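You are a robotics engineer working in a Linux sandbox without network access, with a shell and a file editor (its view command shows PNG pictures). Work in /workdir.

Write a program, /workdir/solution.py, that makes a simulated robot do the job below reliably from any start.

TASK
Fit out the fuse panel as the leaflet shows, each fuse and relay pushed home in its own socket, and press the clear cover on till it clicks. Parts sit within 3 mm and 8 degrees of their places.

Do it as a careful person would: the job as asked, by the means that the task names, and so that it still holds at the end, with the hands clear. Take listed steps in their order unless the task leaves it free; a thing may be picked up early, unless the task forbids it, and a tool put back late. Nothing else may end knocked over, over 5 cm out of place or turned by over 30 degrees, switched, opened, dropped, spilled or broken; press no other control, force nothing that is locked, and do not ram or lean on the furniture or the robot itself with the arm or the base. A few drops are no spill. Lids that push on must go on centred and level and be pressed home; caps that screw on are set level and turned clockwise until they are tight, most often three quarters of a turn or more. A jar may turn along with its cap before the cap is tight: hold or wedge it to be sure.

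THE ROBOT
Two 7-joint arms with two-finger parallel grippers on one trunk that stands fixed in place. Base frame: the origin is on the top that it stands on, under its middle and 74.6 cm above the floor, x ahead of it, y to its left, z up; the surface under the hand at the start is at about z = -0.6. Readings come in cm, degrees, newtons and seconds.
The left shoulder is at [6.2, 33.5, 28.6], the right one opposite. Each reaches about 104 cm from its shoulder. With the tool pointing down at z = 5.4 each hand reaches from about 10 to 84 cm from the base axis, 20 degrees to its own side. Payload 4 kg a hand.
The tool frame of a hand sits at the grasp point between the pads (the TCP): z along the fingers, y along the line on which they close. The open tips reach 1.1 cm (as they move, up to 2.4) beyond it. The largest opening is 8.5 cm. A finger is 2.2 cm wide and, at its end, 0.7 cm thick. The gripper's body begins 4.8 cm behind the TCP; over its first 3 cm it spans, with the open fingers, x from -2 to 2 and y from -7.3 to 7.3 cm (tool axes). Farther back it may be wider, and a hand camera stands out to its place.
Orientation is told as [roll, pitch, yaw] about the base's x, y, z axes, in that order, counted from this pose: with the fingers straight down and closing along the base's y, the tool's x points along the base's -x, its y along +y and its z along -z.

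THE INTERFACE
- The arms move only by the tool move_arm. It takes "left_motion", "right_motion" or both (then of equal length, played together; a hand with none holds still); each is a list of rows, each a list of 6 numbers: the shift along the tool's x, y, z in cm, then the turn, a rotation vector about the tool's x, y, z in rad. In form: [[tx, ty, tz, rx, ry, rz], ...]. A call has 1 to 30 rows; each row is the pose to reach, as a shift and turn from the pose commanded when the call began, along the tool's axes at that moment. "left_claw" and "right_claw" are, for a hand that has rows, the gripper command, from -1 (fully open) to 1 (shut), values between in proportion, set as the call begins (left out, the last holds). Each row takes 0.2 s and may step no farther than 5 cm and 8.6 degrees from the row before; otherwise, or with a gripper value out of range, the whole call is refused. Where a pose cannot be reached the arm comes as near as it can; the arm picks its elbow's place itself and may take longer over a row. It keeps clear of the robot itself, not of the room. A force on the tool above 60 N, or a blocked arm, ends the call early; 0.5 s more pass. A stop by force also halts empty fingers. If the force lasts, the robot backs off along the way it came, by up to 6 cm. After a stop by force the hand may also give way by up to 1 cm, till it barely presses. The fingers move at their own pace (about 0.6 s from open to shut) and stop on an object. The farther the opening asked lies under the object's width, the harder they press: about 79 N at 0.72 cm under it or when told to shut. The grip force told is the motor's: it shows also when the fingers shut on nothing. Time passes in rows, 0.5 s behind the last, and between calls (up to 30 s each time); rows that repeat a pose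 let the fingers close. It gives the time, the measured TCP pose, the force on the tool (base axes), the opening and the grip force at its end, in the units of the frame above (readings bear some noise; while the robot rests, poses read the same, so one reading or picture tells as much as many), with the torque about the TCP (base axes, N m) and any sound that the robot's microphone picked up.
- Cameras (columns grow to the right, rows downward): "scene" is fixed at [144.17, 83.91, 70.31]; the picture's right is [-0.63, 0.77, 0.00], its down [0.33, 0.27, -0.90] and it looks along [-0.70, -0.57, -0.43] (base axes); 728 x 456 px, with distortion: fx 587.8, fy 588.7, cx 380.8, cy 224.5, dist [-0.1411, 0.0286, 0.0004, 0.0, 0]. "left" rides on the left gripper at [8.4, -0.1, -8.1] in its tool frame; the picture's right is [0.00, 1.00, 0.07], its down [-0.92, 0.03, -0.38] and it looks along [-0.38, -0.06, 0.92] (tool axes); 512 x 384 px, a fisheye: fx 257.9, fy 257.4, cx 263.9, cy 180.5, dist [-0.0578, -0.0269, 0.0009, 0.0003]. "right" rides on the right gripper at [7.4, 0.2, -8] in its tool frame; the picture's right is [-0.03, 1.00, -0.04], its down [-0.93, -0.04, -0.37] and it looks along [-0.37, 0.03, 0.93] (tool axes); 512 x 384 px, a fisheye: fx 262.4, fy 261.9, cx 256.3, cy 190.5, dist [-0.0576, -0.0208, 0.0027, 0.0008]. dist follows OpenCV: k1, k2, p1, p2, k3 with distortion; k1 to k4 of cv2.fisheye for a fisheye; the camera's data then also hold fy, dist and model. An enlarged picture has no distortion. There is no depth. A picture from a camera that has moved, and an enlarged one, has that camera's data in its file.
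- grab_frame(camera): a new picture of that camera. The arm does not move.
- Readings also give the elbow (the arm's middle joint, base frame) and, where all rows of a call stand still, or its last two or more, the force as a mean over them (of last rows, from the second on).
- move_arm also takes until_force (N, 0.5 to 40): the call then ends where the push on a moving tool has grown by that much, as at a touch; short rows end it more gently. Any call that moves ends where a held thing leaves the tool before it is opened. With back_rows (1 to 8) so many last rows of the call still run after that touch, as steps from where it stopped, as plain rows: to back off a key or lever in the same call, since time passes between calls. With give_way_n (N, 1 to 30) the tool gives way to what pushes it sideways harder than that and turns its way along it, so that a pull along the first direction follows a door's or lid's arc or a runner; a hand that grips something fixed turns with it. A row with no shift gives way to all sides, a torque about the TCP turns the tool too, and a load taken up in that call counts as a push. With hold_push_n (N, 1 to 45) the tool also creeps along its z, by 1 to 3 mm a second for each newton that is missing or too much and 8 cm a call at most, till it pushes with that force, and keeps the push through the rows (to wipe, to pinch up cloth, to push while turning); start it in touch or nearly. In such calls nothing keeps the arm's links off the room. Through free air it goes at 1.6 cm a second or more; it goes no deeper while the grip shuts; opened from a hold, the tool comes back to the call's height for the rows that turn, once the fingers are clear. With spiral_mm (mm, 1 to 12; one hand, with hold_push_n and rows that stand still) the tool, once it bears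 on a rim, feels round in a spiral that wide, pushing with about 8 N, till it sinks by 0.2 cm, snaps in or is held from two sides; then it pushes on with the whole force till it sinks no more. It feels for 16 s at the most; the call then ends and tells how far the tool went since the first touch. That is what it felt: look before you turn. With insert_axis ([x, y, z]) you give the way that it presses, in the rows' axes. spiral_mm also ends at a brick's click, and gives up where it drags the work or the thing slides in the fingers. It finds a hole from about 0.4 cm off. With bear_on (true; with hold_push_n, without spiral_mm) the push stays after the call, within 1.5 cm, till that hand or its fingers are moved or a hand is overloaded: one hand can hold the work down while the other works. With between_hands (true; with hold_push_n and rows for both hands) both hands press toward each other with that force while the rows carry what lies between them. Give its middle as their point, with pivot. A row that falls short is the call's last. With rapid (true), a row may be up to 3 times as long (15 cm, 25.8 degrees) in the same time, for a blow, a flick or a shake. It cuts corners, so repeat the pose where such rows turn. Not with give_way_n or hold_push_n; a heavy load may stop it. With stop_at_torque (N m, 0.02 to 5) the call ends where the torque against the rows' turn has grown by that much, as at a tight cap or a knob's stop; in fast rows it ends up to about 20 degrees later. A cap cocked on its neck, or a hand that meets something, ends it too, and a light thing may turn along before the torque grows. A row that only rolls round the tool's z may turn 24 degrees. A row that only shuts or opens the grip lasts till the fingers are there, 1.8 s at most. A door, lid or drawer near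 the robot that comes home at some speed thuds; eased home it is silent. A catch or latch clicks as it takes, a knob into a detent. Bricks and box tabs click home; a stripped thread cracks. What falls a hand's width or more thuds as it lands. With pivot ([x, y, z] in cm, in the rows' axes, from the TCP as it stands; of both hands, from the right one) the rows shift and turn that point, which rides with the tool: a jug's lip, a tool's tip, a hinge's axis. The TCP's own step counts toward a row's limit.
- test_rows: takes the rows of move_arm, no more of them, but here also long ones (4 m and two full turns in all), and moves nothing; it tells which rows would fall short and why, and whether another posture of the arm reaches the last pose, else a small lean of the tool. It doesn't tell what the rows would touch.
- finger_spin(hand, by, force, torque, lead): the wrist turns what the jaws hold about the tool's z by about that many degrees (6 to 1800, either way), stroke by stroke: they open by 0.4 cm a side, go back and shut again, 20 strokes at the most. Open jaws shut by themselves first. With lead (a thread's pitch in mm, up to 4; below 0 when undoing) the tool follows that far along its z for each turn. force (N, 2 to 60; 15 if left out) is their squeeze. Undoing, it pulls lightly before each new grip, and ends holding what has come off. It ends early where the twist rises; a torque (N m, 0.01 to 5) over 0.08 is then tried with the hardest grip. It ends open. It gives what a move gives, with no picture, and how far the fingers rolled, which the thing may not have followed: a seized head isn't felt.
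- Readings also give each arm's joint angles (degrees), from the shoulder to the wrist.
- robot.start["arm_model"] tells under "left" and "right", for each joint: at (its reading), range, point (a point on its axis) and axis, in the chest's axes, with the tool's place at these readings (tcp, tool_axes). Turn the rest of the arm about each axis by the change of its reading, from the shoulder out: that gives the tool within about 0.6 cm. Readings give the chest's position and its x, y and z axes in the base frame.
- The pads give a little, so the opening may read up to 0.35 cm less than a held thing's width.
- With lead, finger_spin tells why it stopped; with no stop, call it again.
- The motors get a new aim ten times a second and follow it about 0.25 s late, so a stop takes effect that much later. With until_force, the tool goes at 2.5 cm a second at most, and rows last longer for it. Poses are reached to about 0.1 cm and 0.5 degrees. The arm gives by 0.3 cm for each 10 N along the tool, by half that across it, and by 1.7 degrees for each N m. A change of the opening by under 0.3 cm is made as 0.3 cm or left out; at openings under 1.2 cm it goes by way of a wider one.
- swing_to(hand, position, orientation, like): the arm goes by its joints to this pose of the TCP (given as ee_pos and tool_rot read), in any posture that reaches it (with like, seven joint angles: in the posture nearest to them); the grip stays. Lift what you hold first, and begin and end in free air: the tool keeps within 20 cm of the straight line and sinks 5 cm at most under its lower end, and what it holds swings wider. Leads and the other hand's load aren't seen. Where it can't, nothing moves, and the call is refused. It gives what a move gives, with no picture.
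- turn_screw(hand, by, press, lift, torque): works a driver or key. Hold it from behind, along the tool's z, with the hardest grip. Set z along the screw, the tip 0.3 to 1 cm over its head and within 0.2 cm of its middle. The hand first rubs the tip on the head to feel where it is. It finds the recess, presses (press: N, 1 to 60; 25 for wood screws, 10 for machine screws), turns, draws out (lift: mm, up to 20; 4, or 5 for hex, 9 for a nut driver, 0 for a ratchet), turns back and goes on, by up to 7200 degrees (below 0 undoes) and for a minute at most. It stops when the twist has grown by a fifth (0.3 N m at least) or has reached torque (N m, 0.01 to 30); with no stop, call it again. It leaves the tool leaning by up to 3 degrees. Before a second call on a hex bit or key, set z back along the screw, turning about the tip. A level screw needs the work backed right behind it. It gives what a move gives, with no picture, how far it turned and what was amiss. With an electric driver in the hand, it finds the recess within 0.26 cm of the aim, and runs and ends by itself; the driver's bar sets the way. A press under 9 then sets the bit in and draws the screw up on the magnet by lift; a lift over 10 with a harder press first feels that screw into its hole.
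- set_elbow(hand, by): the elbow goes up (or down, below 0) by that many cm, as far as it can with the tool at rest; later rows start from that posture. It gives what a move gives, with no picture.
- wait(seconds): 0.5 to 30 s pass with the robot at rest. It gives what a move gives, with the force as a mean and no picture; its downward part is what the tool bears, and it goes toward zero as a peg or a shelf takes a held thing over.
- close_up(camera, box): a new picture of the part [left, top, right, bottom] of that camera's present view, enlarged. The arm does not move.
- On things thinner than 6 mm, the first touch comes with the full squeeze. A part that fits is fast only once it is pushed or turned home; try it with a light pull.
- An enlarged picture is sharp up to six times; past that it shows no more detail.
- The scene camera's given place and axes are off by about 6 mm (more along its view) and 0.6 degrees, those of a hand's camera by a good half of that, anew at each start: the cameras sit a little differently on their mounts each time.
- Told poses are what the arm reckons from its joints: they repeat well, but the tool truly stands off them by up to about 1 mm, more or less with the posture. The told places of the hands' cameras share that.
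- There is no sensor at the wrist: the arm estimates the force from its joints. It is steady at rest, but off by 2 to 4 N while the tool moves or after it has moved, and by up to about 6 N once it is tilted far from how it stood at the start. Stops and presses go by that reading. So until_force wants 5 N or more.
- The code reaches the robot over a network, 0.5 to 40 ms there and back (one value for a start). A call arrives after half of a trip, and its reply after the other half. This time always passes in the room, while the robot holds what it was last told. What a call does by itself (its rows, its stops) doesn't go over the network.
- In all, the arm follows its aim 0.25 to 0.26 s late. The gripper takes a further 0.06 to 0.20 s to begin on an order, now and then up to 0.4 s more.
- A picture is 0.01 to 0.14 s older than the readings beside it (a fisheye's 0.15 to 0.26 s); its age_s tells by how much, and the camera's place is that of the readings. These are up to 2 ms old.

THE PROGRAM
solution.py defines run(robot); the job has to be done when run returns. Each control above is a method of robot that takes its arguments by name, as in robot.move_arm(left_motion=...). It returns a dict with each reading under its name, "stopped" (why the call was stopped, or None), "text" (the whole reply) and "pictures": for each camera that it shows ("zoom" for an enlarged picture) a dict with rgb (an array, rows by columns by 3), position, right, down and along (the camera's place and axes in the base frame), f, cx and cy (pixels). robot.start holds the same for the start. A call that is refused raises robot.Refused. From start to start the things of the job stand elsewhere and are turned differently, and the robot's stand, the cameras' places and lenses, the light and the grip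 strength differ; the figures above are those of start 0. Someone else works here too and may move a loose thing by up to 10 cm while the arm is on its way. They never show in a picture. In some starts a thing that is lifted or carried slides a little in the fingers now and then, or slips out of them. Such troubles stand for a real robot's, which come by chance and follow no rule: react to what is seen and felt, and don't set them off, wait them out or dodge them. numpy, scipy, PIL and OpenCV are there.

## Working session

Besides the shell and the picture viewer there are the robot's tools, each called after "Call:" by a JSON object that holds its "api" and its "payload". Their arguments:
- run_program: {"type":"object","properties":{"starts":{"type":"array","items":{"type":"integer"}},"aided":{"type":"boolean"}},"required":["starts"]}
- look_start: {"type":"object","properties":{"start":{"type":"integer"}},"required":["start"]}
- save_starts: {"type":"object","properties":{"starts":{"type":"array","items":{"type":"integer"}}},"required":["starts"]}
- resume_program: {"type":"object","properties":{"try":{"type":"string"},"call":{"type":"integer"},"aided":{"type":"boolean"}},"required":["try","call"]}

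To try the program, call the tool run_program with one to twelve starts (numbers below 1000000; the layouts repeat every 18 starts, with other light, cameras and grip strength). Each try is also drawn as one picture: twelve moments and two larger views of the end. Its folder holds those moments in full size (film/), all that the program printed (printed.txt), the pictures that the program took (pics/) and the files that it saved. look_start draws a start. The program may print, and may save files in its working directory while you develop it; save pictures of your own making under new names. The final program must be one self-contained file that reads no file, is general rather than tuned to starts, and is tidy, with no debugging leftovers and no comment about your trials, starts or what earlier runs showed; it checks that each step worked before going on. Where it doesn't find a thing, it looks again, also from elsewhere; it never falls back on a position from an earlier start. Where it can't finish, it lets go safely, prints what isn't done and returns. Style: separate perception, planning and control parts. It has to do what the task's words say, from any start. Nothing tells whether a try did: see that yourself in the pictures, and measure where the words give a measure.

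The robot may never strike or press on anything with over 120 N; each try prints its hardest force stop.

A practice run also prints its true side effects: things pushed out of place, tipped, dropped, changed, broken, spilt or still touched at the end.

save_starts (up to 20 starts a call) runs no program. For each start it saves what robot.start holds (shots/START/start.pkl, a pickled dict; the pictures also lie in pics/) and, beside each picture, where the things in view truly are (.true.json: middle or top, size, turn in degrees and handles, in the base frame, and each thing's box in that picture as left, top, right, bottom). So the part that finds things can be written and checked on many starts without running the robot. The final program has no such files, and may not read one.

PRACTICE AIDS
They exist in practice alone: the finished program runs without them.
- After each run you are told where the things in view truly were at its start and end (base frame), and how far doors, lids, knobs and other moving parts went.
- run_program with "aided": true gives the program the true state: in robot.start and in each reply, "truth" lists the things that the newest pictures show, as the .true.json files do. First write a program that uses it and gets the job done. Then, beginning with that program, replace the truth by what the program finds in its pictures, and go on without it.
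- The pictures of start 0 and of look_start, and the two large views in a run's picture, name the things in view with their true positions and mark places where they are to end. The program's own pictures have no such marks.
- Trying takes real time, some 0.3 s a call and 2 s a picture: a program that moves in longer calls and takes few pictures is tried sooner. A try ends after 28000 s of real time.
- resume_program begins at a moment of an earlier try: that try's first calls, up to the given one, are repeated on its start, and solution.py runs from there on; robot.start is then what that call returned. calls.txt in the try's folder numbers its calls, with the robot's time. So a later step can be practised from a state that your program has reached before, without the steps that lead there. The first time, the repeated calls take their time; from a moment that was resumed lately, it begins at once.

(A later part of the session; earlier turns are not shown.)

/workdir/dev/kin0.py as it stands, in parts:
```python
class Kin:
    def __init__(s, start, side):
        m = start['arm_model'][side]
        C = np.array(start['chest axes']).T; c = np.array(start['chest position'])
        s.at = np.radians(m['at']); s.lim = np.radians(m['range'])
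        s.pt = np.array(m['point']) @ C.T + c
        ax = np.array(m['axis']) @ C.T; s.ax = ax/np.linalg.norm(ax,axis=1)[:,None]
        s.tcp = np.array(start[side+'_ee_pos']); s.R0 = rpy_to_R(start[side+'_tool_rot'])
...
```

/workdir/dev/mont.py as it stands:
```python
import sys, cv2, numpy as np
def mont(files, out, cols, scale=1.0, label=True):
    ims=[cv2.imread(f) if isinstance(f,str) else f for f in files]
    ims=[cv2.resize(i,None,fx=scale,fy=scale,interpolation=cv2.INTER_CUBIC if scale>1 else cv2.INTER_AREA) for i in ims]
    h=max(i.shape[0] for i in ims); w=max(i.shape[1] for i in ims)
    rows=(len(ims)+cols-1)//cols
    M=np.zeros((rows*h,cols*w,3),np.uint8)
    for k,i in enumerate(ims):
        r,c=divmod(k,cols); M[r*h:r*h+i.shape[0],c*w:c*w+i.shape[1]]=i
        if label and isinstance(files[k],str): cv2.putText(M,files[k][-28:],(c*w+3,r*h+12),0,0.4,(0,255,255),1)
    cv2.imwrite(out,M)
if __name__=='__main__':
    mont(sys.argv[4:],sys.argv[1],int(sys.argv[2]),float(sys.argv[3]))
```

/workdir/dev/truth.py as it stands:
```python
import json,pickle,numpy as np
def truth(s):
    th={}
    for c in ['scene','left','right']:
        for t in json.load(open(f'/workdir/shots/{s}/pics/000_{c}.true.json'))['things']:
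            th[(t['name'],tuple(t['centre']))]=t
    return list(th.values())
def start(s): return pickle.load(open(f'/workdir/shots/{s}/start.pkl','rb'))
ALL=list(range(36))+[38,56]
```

View /tmp/m.png

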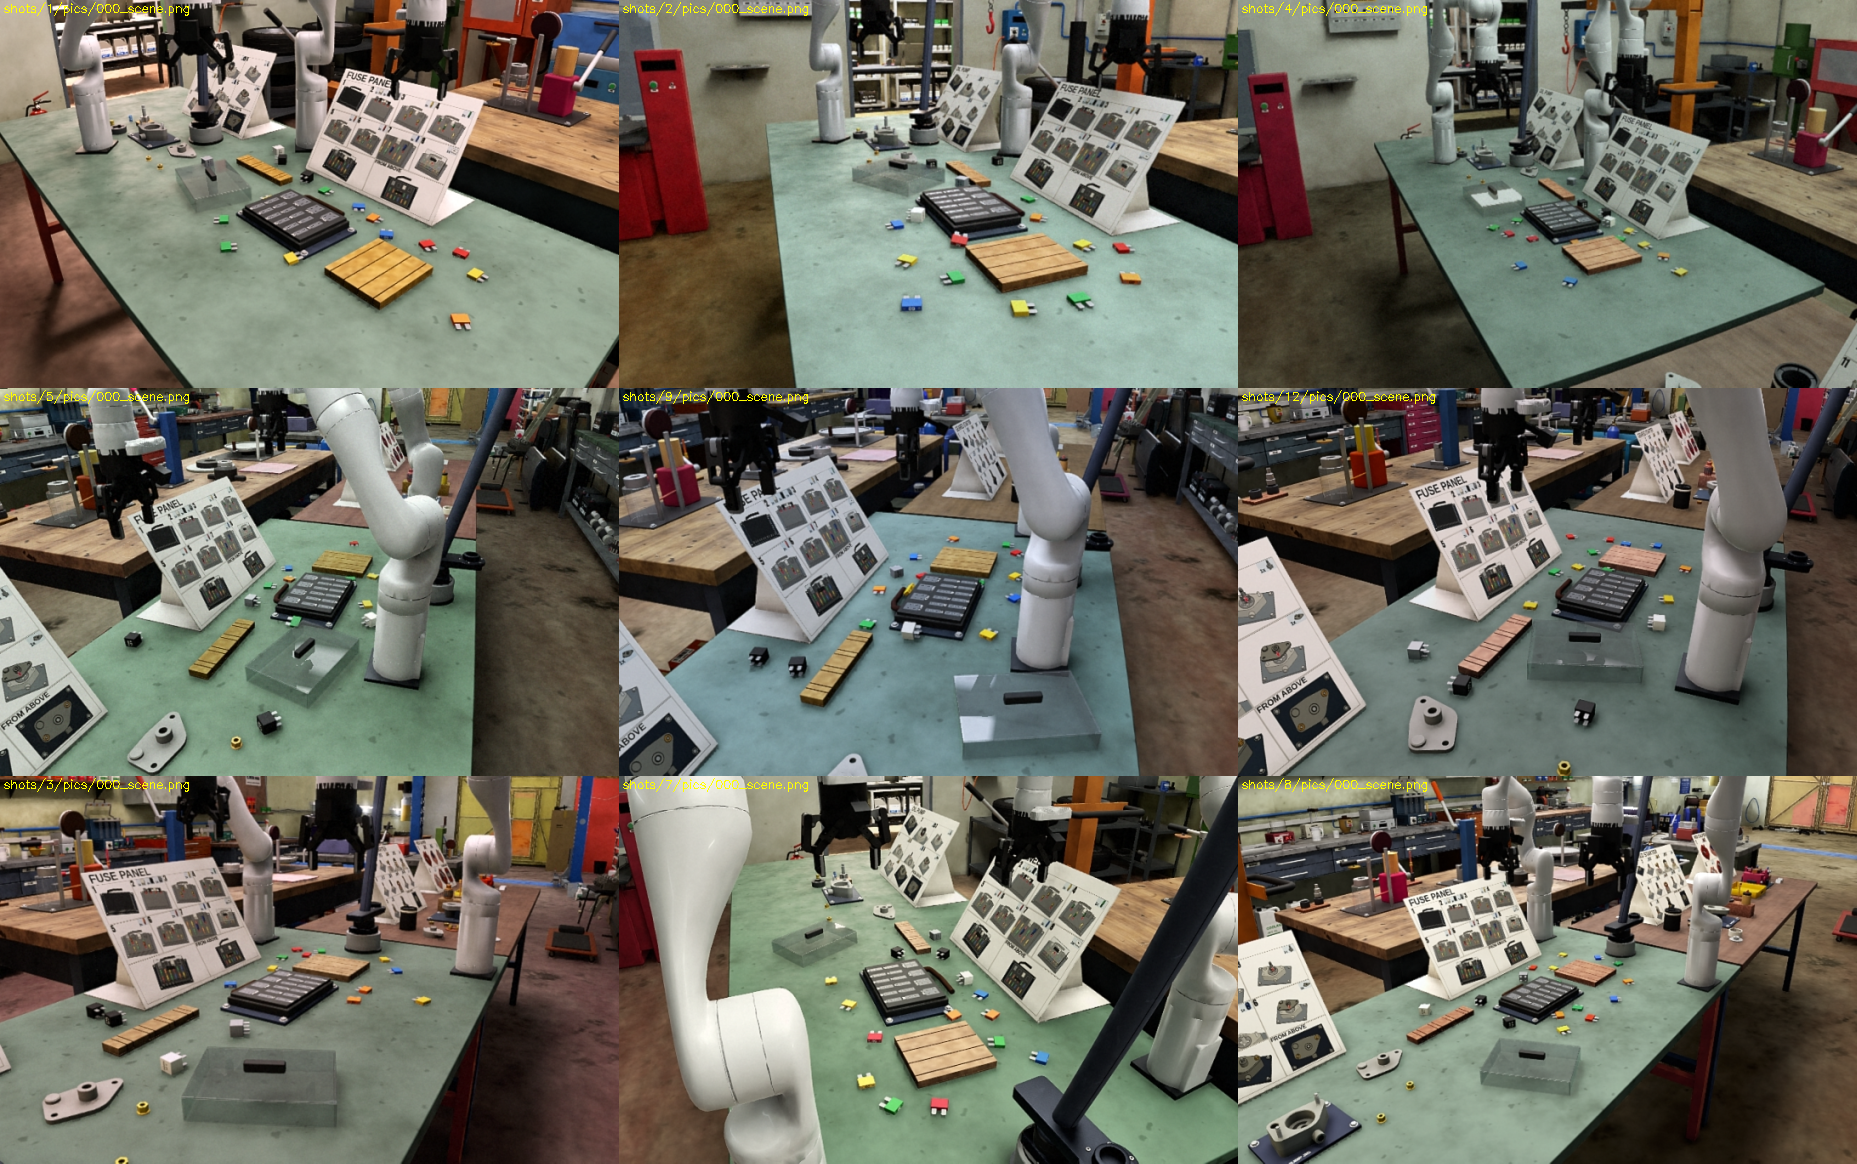

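```bash
mkdir -p /workdir/src; cd /workdir
cat > src/00_head.py <<'E'
"""Fit out the fuse panel: the relays, the fuses by rising rating, then the clear cover.

Lengths are in cm, forces in N, angles in radians unless a name says degrees.
A pose is a 4 x 4 matrix in the robot's base frame.
"""
import itertools

import cv2
import numpy as np
from scipy import ndimage
from scipy.optimize import least_squares, linear_sum_assignment
from scipy.sparse.csgraph import dijkstra
from scipy.spatial.transform import Rotation

X, Y, Z = np.eye(3)
TOOL_DOWN = np.diag([-1.0, 1.0, -1.0])


class Trouble(Exception):
    """A step did not work out; the message says what was seen or felt."""


# ======================================================================================
# Geometry
# ======================================================================================

def pose(axes=np.eye(3), position=(0.0, 0.0, 0.0)):
    axes, position = np.asarray(axes, float), np.asarray(position, float)
    out = np.zeros(np.broadcast_shapes(axes.shape[:-2], position.shape[:-1]) + (4, 4))
    out[..., :3, :3], out[..., :3, 3], out[..., 3, 3] = axes, position, 1.0
    return out


def inverse(frame):
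    return np.linalg.inv(frame)


def shifted(frame, shift):
    """The pose moved by a shift given in base axes."""
    return pose(frame[..., :3, :3], frame[..., :3, 3] + shift)


def transform(frame, points):
    """Points (m, 3) of one or many frames, in the base frame: (..., m, 3)."""
    return np.asarray(points, float) @ np.swapaxes(frame[..., :3, :3], -1, -2) + frame[..., None, :3, 3]


def rotation(vectors):
    vectors = np.array(vectors, float)
    return Rotation.from_rotvec(vectors.reshape(-1, 3)).as_matrix().reshape(vectors.shape[:-1] + (3, 3))


def turn(axis, degrees):
    return rotation(np.multiply.outer(np.radians(degrees), axis))


def rotation_vector(axes):
    return Rotation.from_matrix(axes).as_rotvec()


def difference(a, b):
    """Distance and angle in degrees between two poses."""
    angle = np.linalg.norm(rotation_vector(a[:3, :3].T @ b[:3, :3]))
    return np.linalg.norm(a[:3, 3] - b[:3, 3]), np.degrees(angle)


def norm(vectors):
    return np.linalg.norm(vectors, axis=-1)


def unit(vectors):
    return vectors / np.maximum(norm(vectors), 1e-9)[..., None]


def grid(*values):
    """All combinations of the values, one to a row."""
    return np.stack(np.meshgrid(*values, indexing="ij"), -1).reshape(-1, len(values)).astype(float)


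def sheet(frame, xs, ys, z=0.0):
    """Points of a plane of the frame, laid out as a picture: rows by ys, columns by xs."""
    return transform(frame, grid(ys, xs, [z])[:, [1, 0, 2]]).reshape(len(ys), len(xs), 3)


class Box:
    """A box about a frame's origin, grown all round by a radius."""

    def __init__(self, frame, half, radius=0.0):
        self.frame, self.half, self.radius = frame, np.asarray(half, float), radius

    @classmethod
    def between(cls, frame, low, high, radius=0.0):
        low, high = np.asarray(low, float), np.asarray(high, float)
        return cls(frame @ pose(position=(low + high) / 2), np.abs(high - low) / 2, radius)

    @classmethod
    def rod(cls, a, b, radius):
        a, b = np.asarray(a, float), np.asarray(b, float)
        axes = np.linalg.svd((b - a)[:, None])[0]
        return cls(pose(axes, (a + b) / 2), [norm(b - a) / 2, 0, 0], radius)

    def distance(self, points):
        over = np.abs((points - self.frame[:3, 3]) @ self.frame[:3, :3]) - self.half
        return norm(np.maximum(over, 0)) + np.minimum(over.max(-1), 0) - self.radius

    def surface(self, spacing):
        points = grid(*[np.linspace(-h, h, int(np.ceil(2 * h / spacing)) + 1) for h in self.half])
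        return transform(self.frame, points[(np.abs(points) > self.half - 1e-6).any(1)])
E
cat > src/10_view.py <<'E'
# ======================================================================================
# Perception: pictures
# ======================================================================================

class View:
    """A picture with its camera. The mount is the correction to the camera's told pose."""

    def __init__(self, picture, mount=np.eye(4)):
        self.rgb = np.ascontiguousarray(picture["rgb"], np.uint8)
        axes = np.array([picture["right"], picture["down"], picture["along"]], float).T
        self.told = pose(Rotation.from_matrix(axes).as_matrix(), picture["position"])
        self.mount = mount
        self.focal = np.array([picture["f"], picture.get("fy", picture["f"])], float)
        self.centre = np.array([picture["cx"], picture["cy"]], float) - 0.5
        self.fisheye = picture.get("model") == "fisheye"
        self.distortion = picture.get("dist")
        self.size = np.array(self.rgb.shape[1::-1])

    @property
    def frame(self):
        return self.told @ self.mount

    @property
    def position(self):
        return self.frame[:3, 3]

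    def project(self, points, frame=None):
        frame = self.frame if frame is None else frame
        local = (points - frame[:3, 3]) @ frame[:3, :3]
        flat = local[..., :2] / np.maximum(local[..., 2:], 1e-3)
        if self.distortion is not None:
            radius = np.maximum(norm(flat)[..., None], 1e-9)
            bent = np.arctan(radius) if self.fisheye else radius
            square = np.minimum(bent, 1.3) ** 2
            terms = self.distortion if self.fisheye else self.distortion[:2]
            flat = flat * bent / radius * (1 + sum(k * square ** (i + 1) for i, k in enumerate(terms)))
        return flat * self.focal + self.centre

    def rays(self, pixels):
        """Directions of pixels of an enlarged picture, which has no distortion."""
        flat = (np.asarray(pixels, float) - self.centre) / self.focal
        return unit(np.concatenate([flat, np.ones_like(flat[..., :1])], -1)) @ self.frame[:3, :3].T

    def on_level(self, pixels, height):
        rays = self.rays(pixels)
        return self.position + rays * (height - self.position[2]) / np.minimum(rays[..., 2:], -1e-3)

    def shows(self, pixels, border=1):
        return ((pixels >= border) & (pixels <= self.size - 1 - border)).all(-1)

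    def sample(self, image, points):
        """Values of an image of this view at points in the room, and which of them it shows."""
        pixels = self.project(points)
        flat = np.clip(pixels, -9, 9999).reshape(-1, 2).astype(np.float32)
        table = np.resize(flat, (len(flat) // 1024 + 1, 1024, 2))
        values = cv2.remap(image, table, None, cv2.INTER_LINEAR, borderMode=cv2.BORDER_REPLICATE)
        values = values.reshape((-1,) + image.shape[2:])[:len(flat)]
        return values.reshape(pixels.shape[:-1] + image.shape[2:]), self.shows(pixels)

    def grey(self):
        return self.rgb.astype(np.float32).mean(2)
E
cat > dev/lib.py <<'E'
import glob as _g, sys, pickle, json, time, os
sys.path.insert(0,'/workdir/dev')
for _f in sorted(_g.glob('/workdir/src/*.py')): exec(compile(open(_f).read(),_f,'exec'))
from truth import truth, start, ALL
from mont import mont
np.set_printoptions(precision=3,suppress=True,linewidth=200)
def load(f): return pickle.load(open(f,'rb'))
def save(ims,cols=1,scale=1.0,out='/tmp/m.png'):
    mont([np.ascontiguousarray(np.clip(i if i.ndim==3 else np.dstack([i]*3),0,255).astype(np.uint8)[...,::-1]) for i in ims],out,cols,scale)
if os.path.exists('/tmp/m.png'): os.remove('/tmp/m.png')
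E
cat > dev/t4.py <<'E'
from lib import *
import glob
x,C=load('/workdir/dev/cal0.pkl'); M=pose(rotation(np.radians(x[3:6])),x[:3])
F=pose(turn(Z,174.97),C.mean(0)); print(transform(inverse(F),C).T/.961)
V=[View(load(f),M) for f in sorted(glob.glob('/workdir/runs/003_start0/z*_panel.pkl'))]
ims=[]
for v in (V[0],V[2],V[4],V[6]):
    o=v.sample(v.rgb,sheet(F,np.arange(-12,12,.025)*.961,np.arange(10,-10,-.025)*.961))[0]
    o=(255*(o/255.)**.6).astype(np.uint8)
    for k in range(-12,13):
        cv2.line(o,(480+40*k,0),(480+40*k,8 if k%5 else 20),(255,255,0)); cv2.line(o,(0,400+40*k),(8 if k%5 else 20,400+40*k),(255,255,0))
    ims.append(o); print(transform(inverse(F),[v.position])/.961)
save(ims,2)
E
python dev/t4.py
```

```text
[[-6.903 -2.303  2.298  6.896 -7.5   -4.501 -1.497  1.501  4.499  7.498 -7.494 -4.501 -1.496  1.501  4.501  7.501]
 [ 5.209  5.209  5.207  5.209  0.412  0.413  0.412  0.413  0.414  0.413 -3.887 -3.889 -3.886 -3.884 -3.883 -3.881]
 [-0.    -0.    -0.    -0.    -0.    -0.    -0.    -0.    -0.    -0.    -0.    -0.    -0.    -0.    -0.    -0.   ]]
[[ 2.075 -0.588 33.845]]
[[-0.775 -5.705 31.258]]
[[ 1.714 -1.212 31.763]]
[[ -2.63  -19.027  25.783]]
```

View /tmp/m.png

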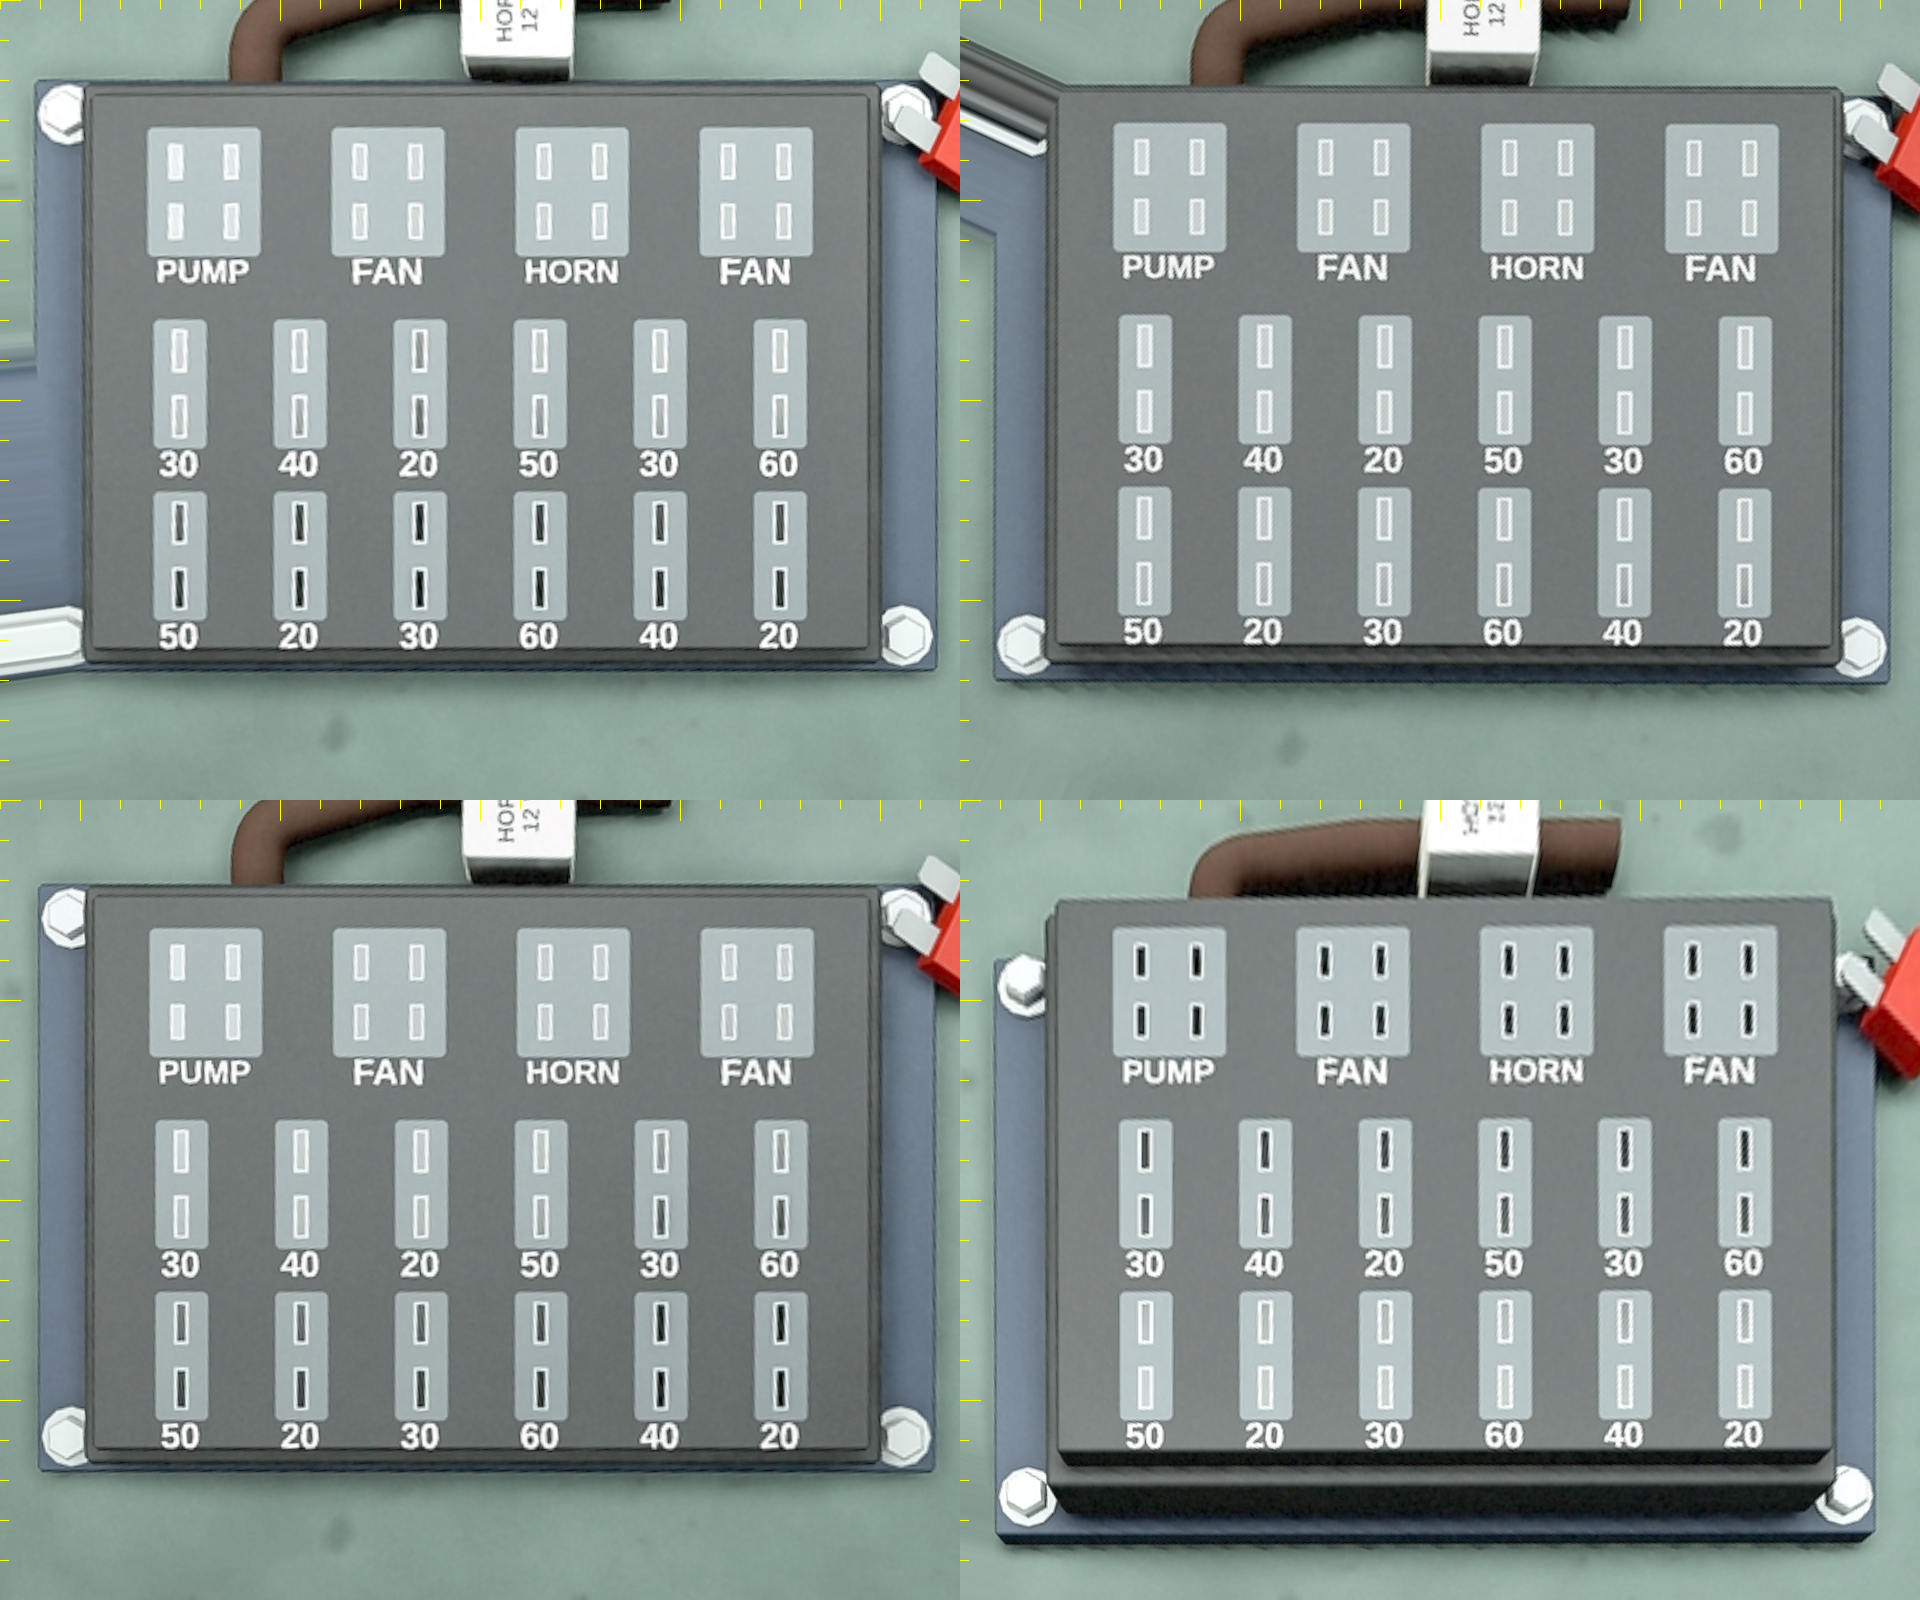

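```bash
cd /workdir
cat > src/11_panel.py <<'E'
# ======================================================================================
# Perception: the panel, which is also the target that the hand cameras are calibrated on
# ======================================================================================

# The kit's drawing sizes. The panel's frame is at the middle of its top, y towards the relays.
PANEL_HALF = (9.7, 6.9)
PANEL_HEIGHT = 3.38
LEDGE_DEPTH = 0.6
SOCKETS = np.array([(x, y, 0.0) for y in (-4.6, -0.3) for x in np.linspace(-7.5, 7.5, 6)]
                   + [(x, 4.5, 0.0) for x in np.linspace(-6.9, 6.9, 4)])
PAD_HALVES = np.array([(0.665, 1.615)] * 12 + [(1.42, 1.615)] * 4)
FIRST_LETTERS = {
    "20 A": ".####. ##..## ....## ...##. ..##.. .##... ##.... ######",
    "30 A": ".####. ##..## ....## ..###. ...### ....## ##..## .####.",
    "40 A": "...##. ..###. ..###. .#.##. #..##. ###### ...##. ...##.",
    "50 A": ".##### ##.... ##.... #####. ....## ....## ##..## .####.",
    "60 A": "..###. .#..## ##.... #####. ##..## ##..## ##..## .####.",
    "pump": "#####. ##..## ##..## ##..## #####. ##.... ##.... ##....",
    "fan": "###### ##.... ##.... #####. #####. ##.... ##.... ##....",
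    "horn": "##..## ##..## ##..## ###### ###### ##..## ##..## ##..##",
}
RELAYS = ("pump", "fan", "horn")
FUSES = ("20 A", "30 A", "40 A", "50 A", "60 A")


class Panel:
    def __init__(self, position, yaw, scale):
        self.yaw, self.scale = yaw, scale
        self.frame = pose(rotation(yaw * Z), position)
        self.centre = self.frame[:3, 3]
        self.bench = self.centre[2] - PANEL_HEIGHT * scale

    def place(self, points):
        """Points of the drawing, in the base frame."""
        return np.asarray(points, float) * self.scale @ self.frame[:3, :3].T + self.centre

    def socket(self, index):
        return pose(self.frame[:3, :3], self.place(SOCKETS[index]))

    def box(self, low, high, radius=0.0):
        return Box.between(self.frame, np.multiply(low, self.scale), np.multiply(high, self.scale), radius)


def panel_drawing(step):
    """The panel's top from above: dark, with light pads and a label in front of each."""
    xs, ys = np.meshgrid(*[np.arange(-13, 13.001, step)] * 2)
    image = np.zeros(xs.shape, np.float32)
    for (x, y, _), (half_x, half_y) in zip(SOCKETS, PAD_HALVES):
        image[(abs(xs - x) < half_x) & (abs(ys - y) < half_y)] = 1.0
        image[(abs(xs - x) < 0.75 * half_x) & (abs(ys - y + 2.02) < 0.32)] = 0.9
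    top = (abs(xs) < PANEL_HALF[0]) & (abs(ys) < PANEL_HALF[1])
    return image, top.astype(np.float32)


def match_panel(view, centre, reach, cell, yaws_deg, scales):
    """The best match of the drawing within a reach of the centre: its score and the panel."""
    steps = np.arange(-reach - 13, reach + 13, cell)
    points = sheet(pose(position=centre), steps, steps)
    blur = 0.4 * cell * view.focal[0] / norm(view.position - centre)
    image, shown = view.sample(np.sqrt(cv2.GaussianBlur(view.grey(), (0, 0), blur)), points)
    image[~shown] = np.median(image)
    drawing, top = panel_drawing(0.1)
    drawing = cv2.GaussianBlur(drawing, (0, 0), 5 * cell)
    half = int(13 / cell)
    best = (-1.0, None)
    for yaw, scale in itertools.product(yaws_deg, scales):
        warp = cv2.getRotationMatrix2D((130, 130), -float(yaw), 0.1 * scale / cell)
        warp[:, 2] += half - 130
        wanted, mask = (cv2.warpAffine(a, warp, (2 * half + 1,) * 2) for a in (drawing, top))
        wanted = (wanted - (wanted * mask).sum() / mask.sum()) * mask
        product, total, squares = (cv2.matchTemplate(a, b, cv2.TM_CCORR)
                                   for a, b in ((image, wanted), (image, mask), (image ** 2, mask)))
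        spread = np.maximum(squares - total ** 2 / mask.sum(), 0.3 * mask.sum())
        _, score, _, (column, row) = cv2.minMaxLoc(product / np.sqrt(spread * (wanted ** 2).sum()))
        if score > best[0]:
            best = (score, Panel(points[row + half, column + half], np.radians(yaw), scale))
    return best


def search_panel(view, centre=(50.0, 0.0, 2.7), reach=50):
    """Looks for the panel anywhere in a view; the place is only as good as the guessed height."""
    _, rough = match_panel(view, np.array(centre), reach, 0.4, range(0, 360, 5), (0.9, 0.97, 1.04))
    yaws = np.degrees(rough.yaw) + np.add.outer([0, 180], np.arange(-4, 4.1, 1.0)).ravel()
    return match_panel(view, rough.centre, 3, 0.15, yaws, rough.scale * np.linspace(0.94, 1.06, 9))


def peak(profiles, offsets):
    """The offset at which each profile is highest, between samples, and its height."""
    index = np.clip(profiles.argmax(-1), 1, len(offsets) - 2)
    before, at, after = (np.take_along_axis(profiles, index[..., None] + k, -1)[..., 0] for k in (-1, 0, 1))
    between = np.clip(0.5 * (before - after) / np.minimum(before - 2 * at + after, -1e-6), -1, 1)
    return offsets[index] + between * (offsets[1] - offsets[0]), at


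def pad_pixels(view, panel):
    """The sockets whose pads the view shows whole, and the pixels of their middles."""
    grey, offsets = view.grey(), np.arange(-0.24, 0.241, 0.01)
    indices, pixels = [], []
    for index, (middle, (half_x, half_y)) in enumerate(zip(SOCKETS, PAD_HALVES)):
        sides = ((X, Y, half_x, half_y), (-X, Y, half_x, half_y), (Y, X, half_y, half_x), (-Y, X, half_y, half_x))
        points = [middle + out * (far + offsets[:, None, None]) + along * np.linspace(0.2 - wide, wide - 0.2, 20)[:, None]
                  for out, along, far, wide in sides]
        values, shown = view.sample(grey, panel.place(points))
        pad_grey = np.median(values[:2, :8])
        profiles = np.minimum(values, pad_grey).mean(2) / max(pad_grey, 1.0)
        edges, strengths = peak(-ndimage.gaussian_filter1d(profiles, 2, order=1), offsets)
        true_size = max(abs(edges[0] + edges[1]), abs(edges[2] + edges[3])) < 0.12
        if shown.all() and true_size and strengths.min() > 0.008:
            indices.append(index)
            shift = (X * (edges[0] - edges[1]) + Y * (edges[2] - edges[3])) / 2
            pixels.append(view.project(panel.place(middle + shift)))
    return np.array(indices, int), np.reshape(pixels, (-1, 2))


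def sight_panel(view, panel):
    """Finds the pads in a view that is not calibrated yet: (view, indices, pixels) or None."""
    score, seen = match_panel(view, panel.centre, 4, 0.12, np.degrees(panel.yaw) + np.arange(-2.4, 2.5, 0.8),
                              panel.scale * np.linspace(0.95, 1.05, 9))
    indices, pixels = pad_pixels(view, seen)
    return (view, indices, pixels) if score > 0.5 and len(indices) >= 6 else None


def calibrate(sightings, panel):
    """Fits the panel and each camera's mount to the sightings, given by camera.

    Returns the panel, the mounts by camera and the remaining error in cm.
    """
    def unpack(values):
        mounts = [pose(rotation(np.radians(v[3:])), v[:3]) for v in values[5:].reshape(-1, 6)]
        return Panel(values[:3], values[3], values[4]), dict(zip(sightings, mounts))

    def errors(values):
        fitted, mounts = unpack(values)
        out = []
        for camera, seen in sightings.items():
            for view, indices, pixels in seen:
                miss = view.project(fitted.place(SOCKETS[indices]), view.told @ mounts[camera]) - pixels
                out.append(miss.ravel() * norm(view.told[:3, 3] - fitted.centre) / view.focal[0])
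        return np.concatenate(out + [0.02 * values[5:]])

    first = np.r_[panel.centre, panel.yaw, panel.scale, np.zeros(6 * len(sightings))]
    fit = least_squares(errors, first, loss="soft_l1", f_scale=0.05)
    return *unpack(fit.x), fit.fun.std()


def read_label(view, panel, index):
    """How well the label in front of a socket matches each kind of part."""
    xs, ys = np.arange(-1.4, 1.4, 0.02), np.arange(-1.68, -2.4, -0.02)
    image, _ = view.sample(view.grey(), panel.place(sheet(pose(position=SOCKETS[index]), xs, ys)))
    ink = image > (np.percentile(image, 20) + np.percentile(image, 98)) / 2
    rows, columns = (np.flatnonzero(ink.sum(axis) > 2) for axis in (1, 0))
    kinds = RELAYS if SOCKETS[index, 1] > 0 else FUSES
    if len(rows) < 10 or len(columns) < 20:
        return dict.fromkeys(kinds, 0.0)
    letter = image[rows[0]:rows[-1] + 1, columns[0]:columns[0] + int(0.74 * np.ptp(rows))]
    letter = cv2.resize(letter, (6, 8), interpolation=cv2.INTER_AREA).ravel()
    return {kind: np.corrcoef(letter, [c == "#" for c in FIRST_LETTERS[kind].replace(" ", "")])[0, 1]
            for kind in kinds}


def read_labels(views, panel):
    """The kind of part that each socket's label asks for."""
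    labels = []
    for index in range(len(SOCKETS)):
        scores = [read_label(view, panel, index) for view in views]
        labels.append(max(scores[0], key=lambda kind: sum(score[kind] for score in scores)))
    return labels
E
cat > src/30_kin.py <<'E'
# ======================================================================================
# Planning: the arms' kinematics and bulk
# ======================================================================================

def tool_pose(reading, side):
    axes = Rotation.from_euler("xyz", reading[f"{side}_tool_rot"], degrees=True).as_matrix() @ TOOL_DOWN
    return pose(axes, reading[f"{side}_ee_pos"])


def joint_turn(joint, angles):
    """With the arm straight up, its joints turn about z and y alternately."""
    cos, sin = np.cos(angles), np.sin(angles)
    a, b, axis = (2, 0, 1) if joint % 2 else (0, 1, 2)
    out = np.zeros(np.shape(angles) + (3, 3))
    out[..., a, a], out[..., a, b], out[..., b, a], out[..., b, b], out[..., axis, axis] = cos, -sin, sin, cos, 1
    return out


class Kinematics:
    SWIVELS = np.radians([0, -15, 15, -30, 30, -50, 50, -70, 70])

    def __init__(self, start, side):
        model = start["arm_model"][side]
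        chest = pose(np.array(start["chest axes"]).T, start["chest position"])
        tool = tool_pose(start, side)
        points = np.vstack([transform(chest, model["point"]), tool[:3, 3]])
        self.limits = np.radians(model["range"])
        self.root, self.shoulder = points[0], np.r_[points[0, :2], points[1, 2]]
        self.signs, self.links = np.ones(7), np.zeros((7, 3))
        axes = np.eye(3)
        for j, (axis, angle) in enumerate(zip(model["axis"], np.radians(model["at"]))):
            self.signs[j] = np.sign(chest[:3, :3] @ axis @ axes[:, 1 if j % 2 else 2])
            axes = axes @ joint_turn(j, self.signs[j] * angle)
            self.links[j] = (points[j + 1] - points[j]) @ axes
        self.tool_axes = axes.T @ tool[:3, :3]
        self.upper, self.fore, self.hand = self.links[1:, 2].reshape(3, 2).sum(1)

    def forward(self, joints):
        """The tool's pose and the places of the seven joints."""
        axes, points = np.eye(3), [np.broadcast_to(self.root, joints.shape[:-1] + (3,))]
        for j in range(7):
            axes = axes @ joint_turn(j, self.signs[j] * joints[..., j])
            points.append(points[-1] + axes @ self.links[j])
        return pose(axes @ self.tool_axes, points[-1]), np.stack(points[:-1], -2)

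    def _to_wrist(self, wrist, swivel, flip):
        """The first four joints of an arm without side offsets, its elbow swivelled from the top."""
        reach = wrist - self.shoulder
        length, along = norm(reach), unit(reach)
        up = unit(Z - along * along[..., 2:])
        out = up * np.cos(swivel)[:, None] + np.cross(along, up) * np.sin(swivel)[:, None]
        lift = np.arccos(np.clip((self.upper ** 2 + length ** 2 - self.fore ** 2) / (2 * self.upper * length), -1, 1))
        upper = along * np.cos(lift)[..., None] + out * np.sin(lift)[..., None]
        first = np.arctan2(flip * upper[..., 1], flip * upper[..., 0])
        second = flip * np.arccos(np.clip(upper[..., 2], -1, 1))
        fore = np.einsum("...i,...ij->...j", unit(reach - self.upper * upper), joint_turn(0, first) @ joint_turn(1, second))
        return [first, second, np.arctan2(fore[..., 1], fore[..., 0]), np.arccos(np.clip(fore[..., 2], -1, 1))]

    def postures(self, tools):
        """For each tool pose, the joints of all ways to stand (..., 36, 7), and the strain of each."""
        swivel, flip = grid(self.SWIVELS, [1, -1]).T
        wrist = (tools[..., :3, 3] - self.hand * tools[..., :3, 2])[..., None, :] + np.zeros((len(flip), 3))
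        aim = wrist
        for _ in range(2):
            angles = self._to_wrist(aim, swivel, flip)
            axes, reached = np.eye(3), self.root
            for j, angle in enumerate(angles):
                axes = axes @ joint_turn(j, angle)
                reached = reached + axes @ self.links[j]
            aim = aim + wrist - reached - axes @ self.links[4]
        rest = np.swapaxes(axes, -1, -2) @ (tools[..., None, :3, :3] @ self.tool_axes.T)
        joints = self.signs * np.concatenate([np.stack(angles + [
            np.arctan2(way * rest[..., 1, 2], way * rest[..., 0, 2]),
            way * np.arccos(np.clip(rest[..., 2, 2], -1, 1)),
            np.arctan2(way * rest[..., 2, 1], -way * rest[..., 2, 0])], -1) for way in (1, -1)], -2)
        spare = np.degrees(np.minimum(joints - self.limits[:, 0], self.limits[:, 1] - joints))
        spare[..., 3] = np.minimum(spare[..., 3], np.degrees(joints[..., 3]) - 10)
        strain = (np.maximum(22 - spare, 0) ** 2).sum(-1) / 40 + 3 * np.tile(swivel, 2) ** 2
        strain = strain + (np.maximum(12 - np.degrees(np.abs(joints[..., [1, 5]])), 0) ** 2).sum(-1) / 40
        return joints, np.where(spare.min(-1) > 4, strain, np.inf)


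def fingertip(opening):
    """How far the fingertips reach beyond the TCP."""
    return np.sqrt(5.7 ** 2 - (opening / 2 - 0.55) ** 2) - 3.28


def gripper_skin(opening):
    """Points on the gripper in the tool's frame, each with the gap that it should keep: (n, 4)."""
    y, tip = opening / 2, fingertip(opening)
    finger = [((-1.1, y, tip - 3.8), (1.1, y + 0.68, tip), 0.4, 0.06),
              ((-0.75, y + 0.68, tip - 3.8), (0.75, y + 1.35, tip - 0.55), 0.5, 0.1),
              ((-1.4, y, tip - 5.3), (1.4, y + 3.1, tip - 3.85), 0.9, 0.3),
              ((-1.95, 1.0, -9.0), (1.95, 6.3 + 0.24 * y, tip - 6.0), 1.6, 0.3)]
    body = [((-5.2, -1.7, -12.2), (-3.0, 1.7, -8.3), 1.2, 0.6),
            ((6.6, -1.9, -11.8), (10.2, 1.9, -7.6), 1.3, 0.7),
            ((3.0, -1.5, -12.5), (6.6, 1.5, -10.0), 2.0, 0.7),
            ((3.0, -4.5, -16.5), (7.8, 4.5, -14.0), 2.0, 0.9)]
    skin = [(0, 0, z, 4.8) for z in (-10.5, -13.0)]
    for boxes, mirrors in ((finger, (1, -1)), (body, (1,))):
        for (low, high, spacing, gap), mirror in itertools.product(boxes, mirrors):
            skin += [(px, mirror * py, pz, gap) for px, py, pz in Box.between(np.eye(4), low, high).surface(spacing)]
    return np.array(skin)


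HAND_BALLS = np.array([(0, -1.7, 0.7, 2.4), (0, 1.7, 0.7, 2.4), (0, -3.4, -3, 3.0), (0, 3.4, -3, 3.0),
                       (0, -4.4, -7, 3.2), (0, 4.4, -7, 3.2), (-1, 0, -10.5, 4.9), (8.4, 0, -9.7, 3.3),
                       (5, -2.5, -15, 3.6), (5, 2.5, -15, 3.6)])


def carried(tools, balls):
    """Balls (x, y, z, radius) that ride with the tool, in the base frame."""
    centres = transform(tools, balls[:, :3])
    return np.concatenate([centres, np.broadcast_to(balls[:, 3:], centres.shape[:-1] + (1,))], -1)


def arm_rods(kinematics, joints):
    """Both ends and the radius of the upper arm, the forearm and the wrist, and the tool's pose."""
    tool, points = kinematics.forward(joints)
    shoulder, elbow, wrist = (points[..., j, :] for j in (1, 3, 5))
    flange = tool[..., :3, 3] - 16 * tool[..., :3, 2]
    return [(0.6 * shoulder + 0.4 * elbow, elbow, 6.0), (elbow, wrist, 5.4), (wrist, flange, 4.8)], tool


def arm_balls(kinematics, joints, hand_balls=HAND_BALLS[:0]):
    rods, tool = arm_rods(kinematics, joints)
    balls = [np.concatenate([a + (b - a) * t, np.full(a.shape[:-1] + (1,), radius)], -1)
             for (a, b, radius), count in zip(rods, (5, 7, 5)) for t in np.linspace(0, 1, count)]
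    return np.concatenate([np.stack(balls, -2), carried(tool, hand_balls)], -2)


def gaps(boxes, balls, enough=4.0):
    """The gap between each ball and the nearest box, as far as it is less than enough."""
    centres, radii = balls[..., :3], balls[..., 3]
    out = np.full(radii.shape, float(enough))
    if out.size:
        flat = centres.reshape(-1, 3)
        middle = (flat.min(0) + flat.max(0)) / 2
        spread = (norm(centres - middle) + radii).max() + enough
        for box in boxes:
            if box.distance(middle) < spread:
                out = np.minimum(out, box.distance(centres) - radii)
    return out


def travel_time(a, b):
    change = np.abs(a - b)
    return 2.4 * change.max(-1) + 0.3 * change.sum(-1)


def best_postures(kinematics, paths, costs, joints_now, boxes, is_free=lambda index: True):
    """Yields (cost, index, joints) for the tool paths (n, k, 4, 4) that the arm can follow, cheapest first."""
    if not len(paths):
        return
    joints, strain = kinematics.postures(paths)
    totals = np.asarray(costs, float)[:, None] + strain.max(1)
    if joints_now is not None:
        totals += 0.4 * travel_time(joints[:, 0], joints_now)
    totals[np.abs(np.diff(joints, axis=1)).max((1, 3), initial=0) > np.radians(50)] = np.inf
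    checked = np.zeros(len(paths), bool)
    while np.isfinite(totals.min()):
        index, way = np.unravel_index(totals.argmin(), totals.shape)
        if checked[index]:
            yield totals[index, way], index, joints[index, :, way]
            totals[index] = np.inf
        elif is_free(index):
            ways = np.flatnonzero(np.isfinite(totals[index]))
            gap = gaps(boxes, arm_balls(kinematics, joints[index][:, ways])).min((0, 2))
            totals[index, ways] += np.where(gap > 1.2, 4 - gap, np.inf)
            checked[index] = True
        else:
            totals[index] = np.inf


def joint_line(a, b, step=np.radians(2.0)):
    return np.linspace(a, b, int(np.abs(b - a).max() / step) + 2)


def plan_route(kinematics, first, last, boxes, hand_balls):
    """Postures that lead from first to last by free, straight joint moves, or None."""
    ends = arm_balls(kinematics, np.array([first, last]), hand_balls)
    end_gaps = gaps(boxes, ends)

    def is_free(a, b):
        balls = arm_balls(kinematics, joint_line(a, b), hand_balls)
        from_ends = norm(balls[:, None, :, :3] - ends[..., :3])
        wanted = np.minimum((end_gaps - 0.5 + 0.1 * from_ends).min(1), 3.0)
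        return (gaps(boxes, balls) >= wanted).all()

    if is_free(first, last):
        return [last]
    random = np.random.default_rng(0)
    for scatter in (0.2, 0.45, 0.8):
        nodes = first + np.clip(random.uniform(-0.3, 1.3, (300, 1)), 0, 1) * (last - first)
        raised = np.sign(nodes[:, 1:2]) * [0, -0.8, 0, 0, 0, 0, 0] + [0, 0, 0, -0.5, 0, 0, 0]
        nodes += (random.normal(size=nodes.shape) + raised) * scatter * random.uniform(0.3, 1.5, (300, 1))
        nodes = np.clip(nodes, kinematics.limits[:, 0] + 0.2, kinematics.limits[:, 1] - 0.2)
        nodes = np.vstack([first, last, nodes[gaps(boxes, arm_balls(kinematics, nodes, hand_balls)).min(1) > 3.5][:40]])
        times, passed = travel_time(nodes[:, None], nodes) + 1.0, set()
        times[0, 1] = times[1, 0] = 0
        for _ in range(120):
            total, previous = dijkstra(times, indices=1, return_predecessors=True)
            if not np.isfinite(total[0]):
                break
            route = [0]
            while route[-1] != 1:
                route.append(previous[route[-1]])
            for a, b in zip(route, route[1:]):
                if (a, b) not in passed and not is_free(nodes[a], nodes[b]):
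                    times[a, b] = times[b, a] = 0
                    break
                passed.add((a, b))
            else:
                return list(nodes[route[1:]])
    return None


def swing_stages(kinematics, first, last):
    """Splits a joint move until the tool neither strays nor sinks farther than a swing allows."""
    line = joint_line(first, last)
    places = kinematics.forward(line)[0][:, :3, 3]
    stray = norm(places - np.linspace(places[0], places[-1], len(line))).max()
    if stray < 16 and places[:, 2].min() > min(places[0, 2], places[-1, 2]) - 3.5:
        return [last]
    middle = (first + last) / 2
    return swing_stages(kinematics, first, middle) + swing_stages(kinematics, middle, last)
E
cat > dev/t5.py <<'E'
from lib import *
out={}
for s in range(18):
    st=start(s); r=[]; t0=time.time()
    for c in ('left','right','scene'):
        sc,p=search_panel(View(st['pictures'][c])); r.append((sc,p))
    print(s,' | '.join(f'{sc:.2f} {p.centre[:2].round(1)} {np.degrees(p.yaw)%360:.0f} {p.scale:.2f}' for sc,p in r),round(time.time()-t0,1))
    p=max(r,key=lambda a:a[0])[1]
    L=transform(inverse(p.frame),[t['centre'] for t in truth(s)]); out[s]=L
A=np.vstack(list(out.values())); print(A.min(0),A.max(0))
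st=start(0)
for side in ('left','right'):
    K=Kinematics(st,side); print(K.signs,K.links.T,K.tool_axes,K.upper,K.fore,K.hand)
    T=tool_pose(st,side); q,c=K.postures(T); ok=np.isfinite(c)
    print(np.degrees(q[ok]).round()[:4],c[ok],norm(K.forward(q[ok])[0][:,:3,3]-T[:3,3]))
E
python dev/t5.py
```

```text
0 0.93 [53.  -1.4] 175 0.93 | 0.72 [53.8 -1.8] 175 0.96 | 0.91 [55.  -0.4] 175 0.94 3.6
1 0.91 [52.4 28.5] 41 0.90 | 0.94 [52.5 28.1] 41 0.91 | 0.91 [53.3 28. ] 40 0.91 3.6
2 0.47 [62.1 31.8] 38 0.97 | 0.93 [62.2 31.3] 38 0.96 | 0.88 [60.  32.2] 38 1.00 3.6
3 0.94 [46.6  1.7] 181 0.93 | 0.92 [46.4  0.9] 180 0.96 | 0.90 [46.1  1.3] 180 0.96 3.6
4 0.92 [55.  34.2] 45 0.97 | 0.93 [54.5 34.2] 44 0.98 | 0.89 [55.6 34.2] 44 0.97 3.5
5 0.28 [ 77.4 -15. ] 211 0.96 | 0.91 [28.9 11.2] 266 0.96 | 0.92 [28.2 11.2] 267 0.96 3.6
6 0.84 [59.2 34.9] 39 0.93 | 0.90 [59.7 35.6] 39 0.96 | 0.89 [58.1 35. ] 39 0.96 3.7
7 0.95 [52.1 -0.3] 175 0.90 | 0.91 [52.4 -1.4] 176 0.91 | 0.93 [48.9 -0.4] 175 0.89 3.5
8 0.93 [47.4  4.6] 185 0.91 | 0.92 [48.1  4.6] 184 0.93 | 0.91 [48.4  5.1] 185 0.90 3.5
9 0.72 [27.2 18. ] 263 0.96 | 0.93 [26.6 17.7] 263 0.97 | 0.92 [27.2 19.8] 264 0.94 3.6
10 0.84 [55.8 31.9] 42 0.96 | 0.90 [56.6 31.8] 42 0.96 | 0.92 [56.8 31.7] 42 0.97 3.6
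11 0.87 [53.3 -1.5] 176 1.01 | 0.90 [53. -1.] 176 0.98 | 0.88 [55.4 -0.7] 176 0.96 3.7
12 0.86 [30.6 13.6] 267 0.90 | 0.93 [31.  13.6] 267 0.94 | 0.91 [30.9 12.5] 266 0.93 3.5
13 0.93 [51.  34.9] 47 0.94 | 0.94 [50.5 34.9] 47 0.91 | 0.93 [50.5 34.8] 48 0.93 3.5
14 0.94 [53.  -1.5] 175 0.96 | 0.91 [52.8 -0.8] 176 0.93 | 0.85 [51.3 -0.6] 176 0.94 3.4
15 0.94 [51.3 -1.5] 177 0.97 | 0.91 [50.6 -1.9] 177 0.98 | 0.89 [52.  -0.3] 176 0.94 3.5
16 0.92 [55.3 -6.1] 174 0.93 | 0.91 [55.2 -5.4] 174 0.93 | 0.89 [49.5 -9.7] 174 0.98 3.5
17 0.93 [44.6  4.1] 186 0.93 | 0.93 [45.4  3.7] 186 0.93 | 0.93 [46.5  4.6] 186 0.91 3.5
[-42.435 -26.979  -3.3  ] [41.524 31.828 -1.4  ]
[-1.  1.  1.  1.  1.  1.  1.] [[-0.003  0.005 -0.001  0.003  0.003  0.004 -0.007]
 [ 0.538  0.645 -0.638 -0.632 -0.015 -0.01  -0.01 ]
 [12.83  21.043 21.036 20.849 10.591 16.74  14.21 ]] [[-1. -0.  0.]
 [ 0. -1. -0.]
 [ 0. -0.  1.]] 42.07912545367385 31.440160996061255 30.95000072753608
[[  32.   21.   -0.   77.   -0.   82.  148.]
 [  12.   24.  -31.   76.   12.   83.  138.]
 [  53.   22.   33.   78.  -12.   83.  159.]
 [-131.  -23. -149.   76.  -12.   84.  162.]] [ 0.     0.206  1.104  2.014  0.822  7.504  2.285  8.337  6.015 11.912 12.326 12.202  5.771  5.891  5.836  1.067  1.181  1.134  2.285  8.337  2.285  2.285  6.015 11.912  6.515  6.776] [0.017 0.009 0.023 0.122 0.028 0.053 0.041 0.062 0.05  0.039 0.09  0.066 0.048 0.035 0.119 0.073 0.035 0.094 0.091 0.104 0.041 0.06  0.101 0.082 0.051 0.039]
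[ 1.  1. -1.  1. -1.  1. -1.] [[ 0.006 -0.005  0.004  0.001  0.003 -0.005 -0.008]
 [-0.537 -0.642  0.635  0.647  0.021  0.017 -0.013]
 [12.83  21.042 21.04  20.841 10.593 16.75  14.2  ]] [[-1.  0.  0.]
 [-0. -1. -0.]
 [ 0. -0.  1.]] 42.082428739505644 31.43396673795558 30.94999424948073
[[  11.    1.   -0.   99.    0.   80.  169.]
 [ -58.   10.  -79.   97.   10.   81.  158.]
 [ 103.  -10.   84.  100.   10.   81.  159.]
 [  91.   19.  105.  100.  -18.   85. -163.]] [9.741 0.945 1.202 3.578 3.411 0.822 0.822 2.285 2.285 2.285 2.285 5.751 5.903 5.362 5.231 7.974 7.577 7.38  7.78  2.677 2.333 2.085 2.381 2.285 2.285 2.285 2.285 5.751 5.903 5.362 5.231] [0.023 0.176 0.175 0.13  0.125 0.088 0.08  0.109 0.081 0.059 0.043 0.118 0.062 0.058 0.029 0.144 0.151 0.247 0.247 0.059 0.051 0.16  0.149 0.053 0.021 0.132 0.106 0.072 0.032 0.133 0.085]
```

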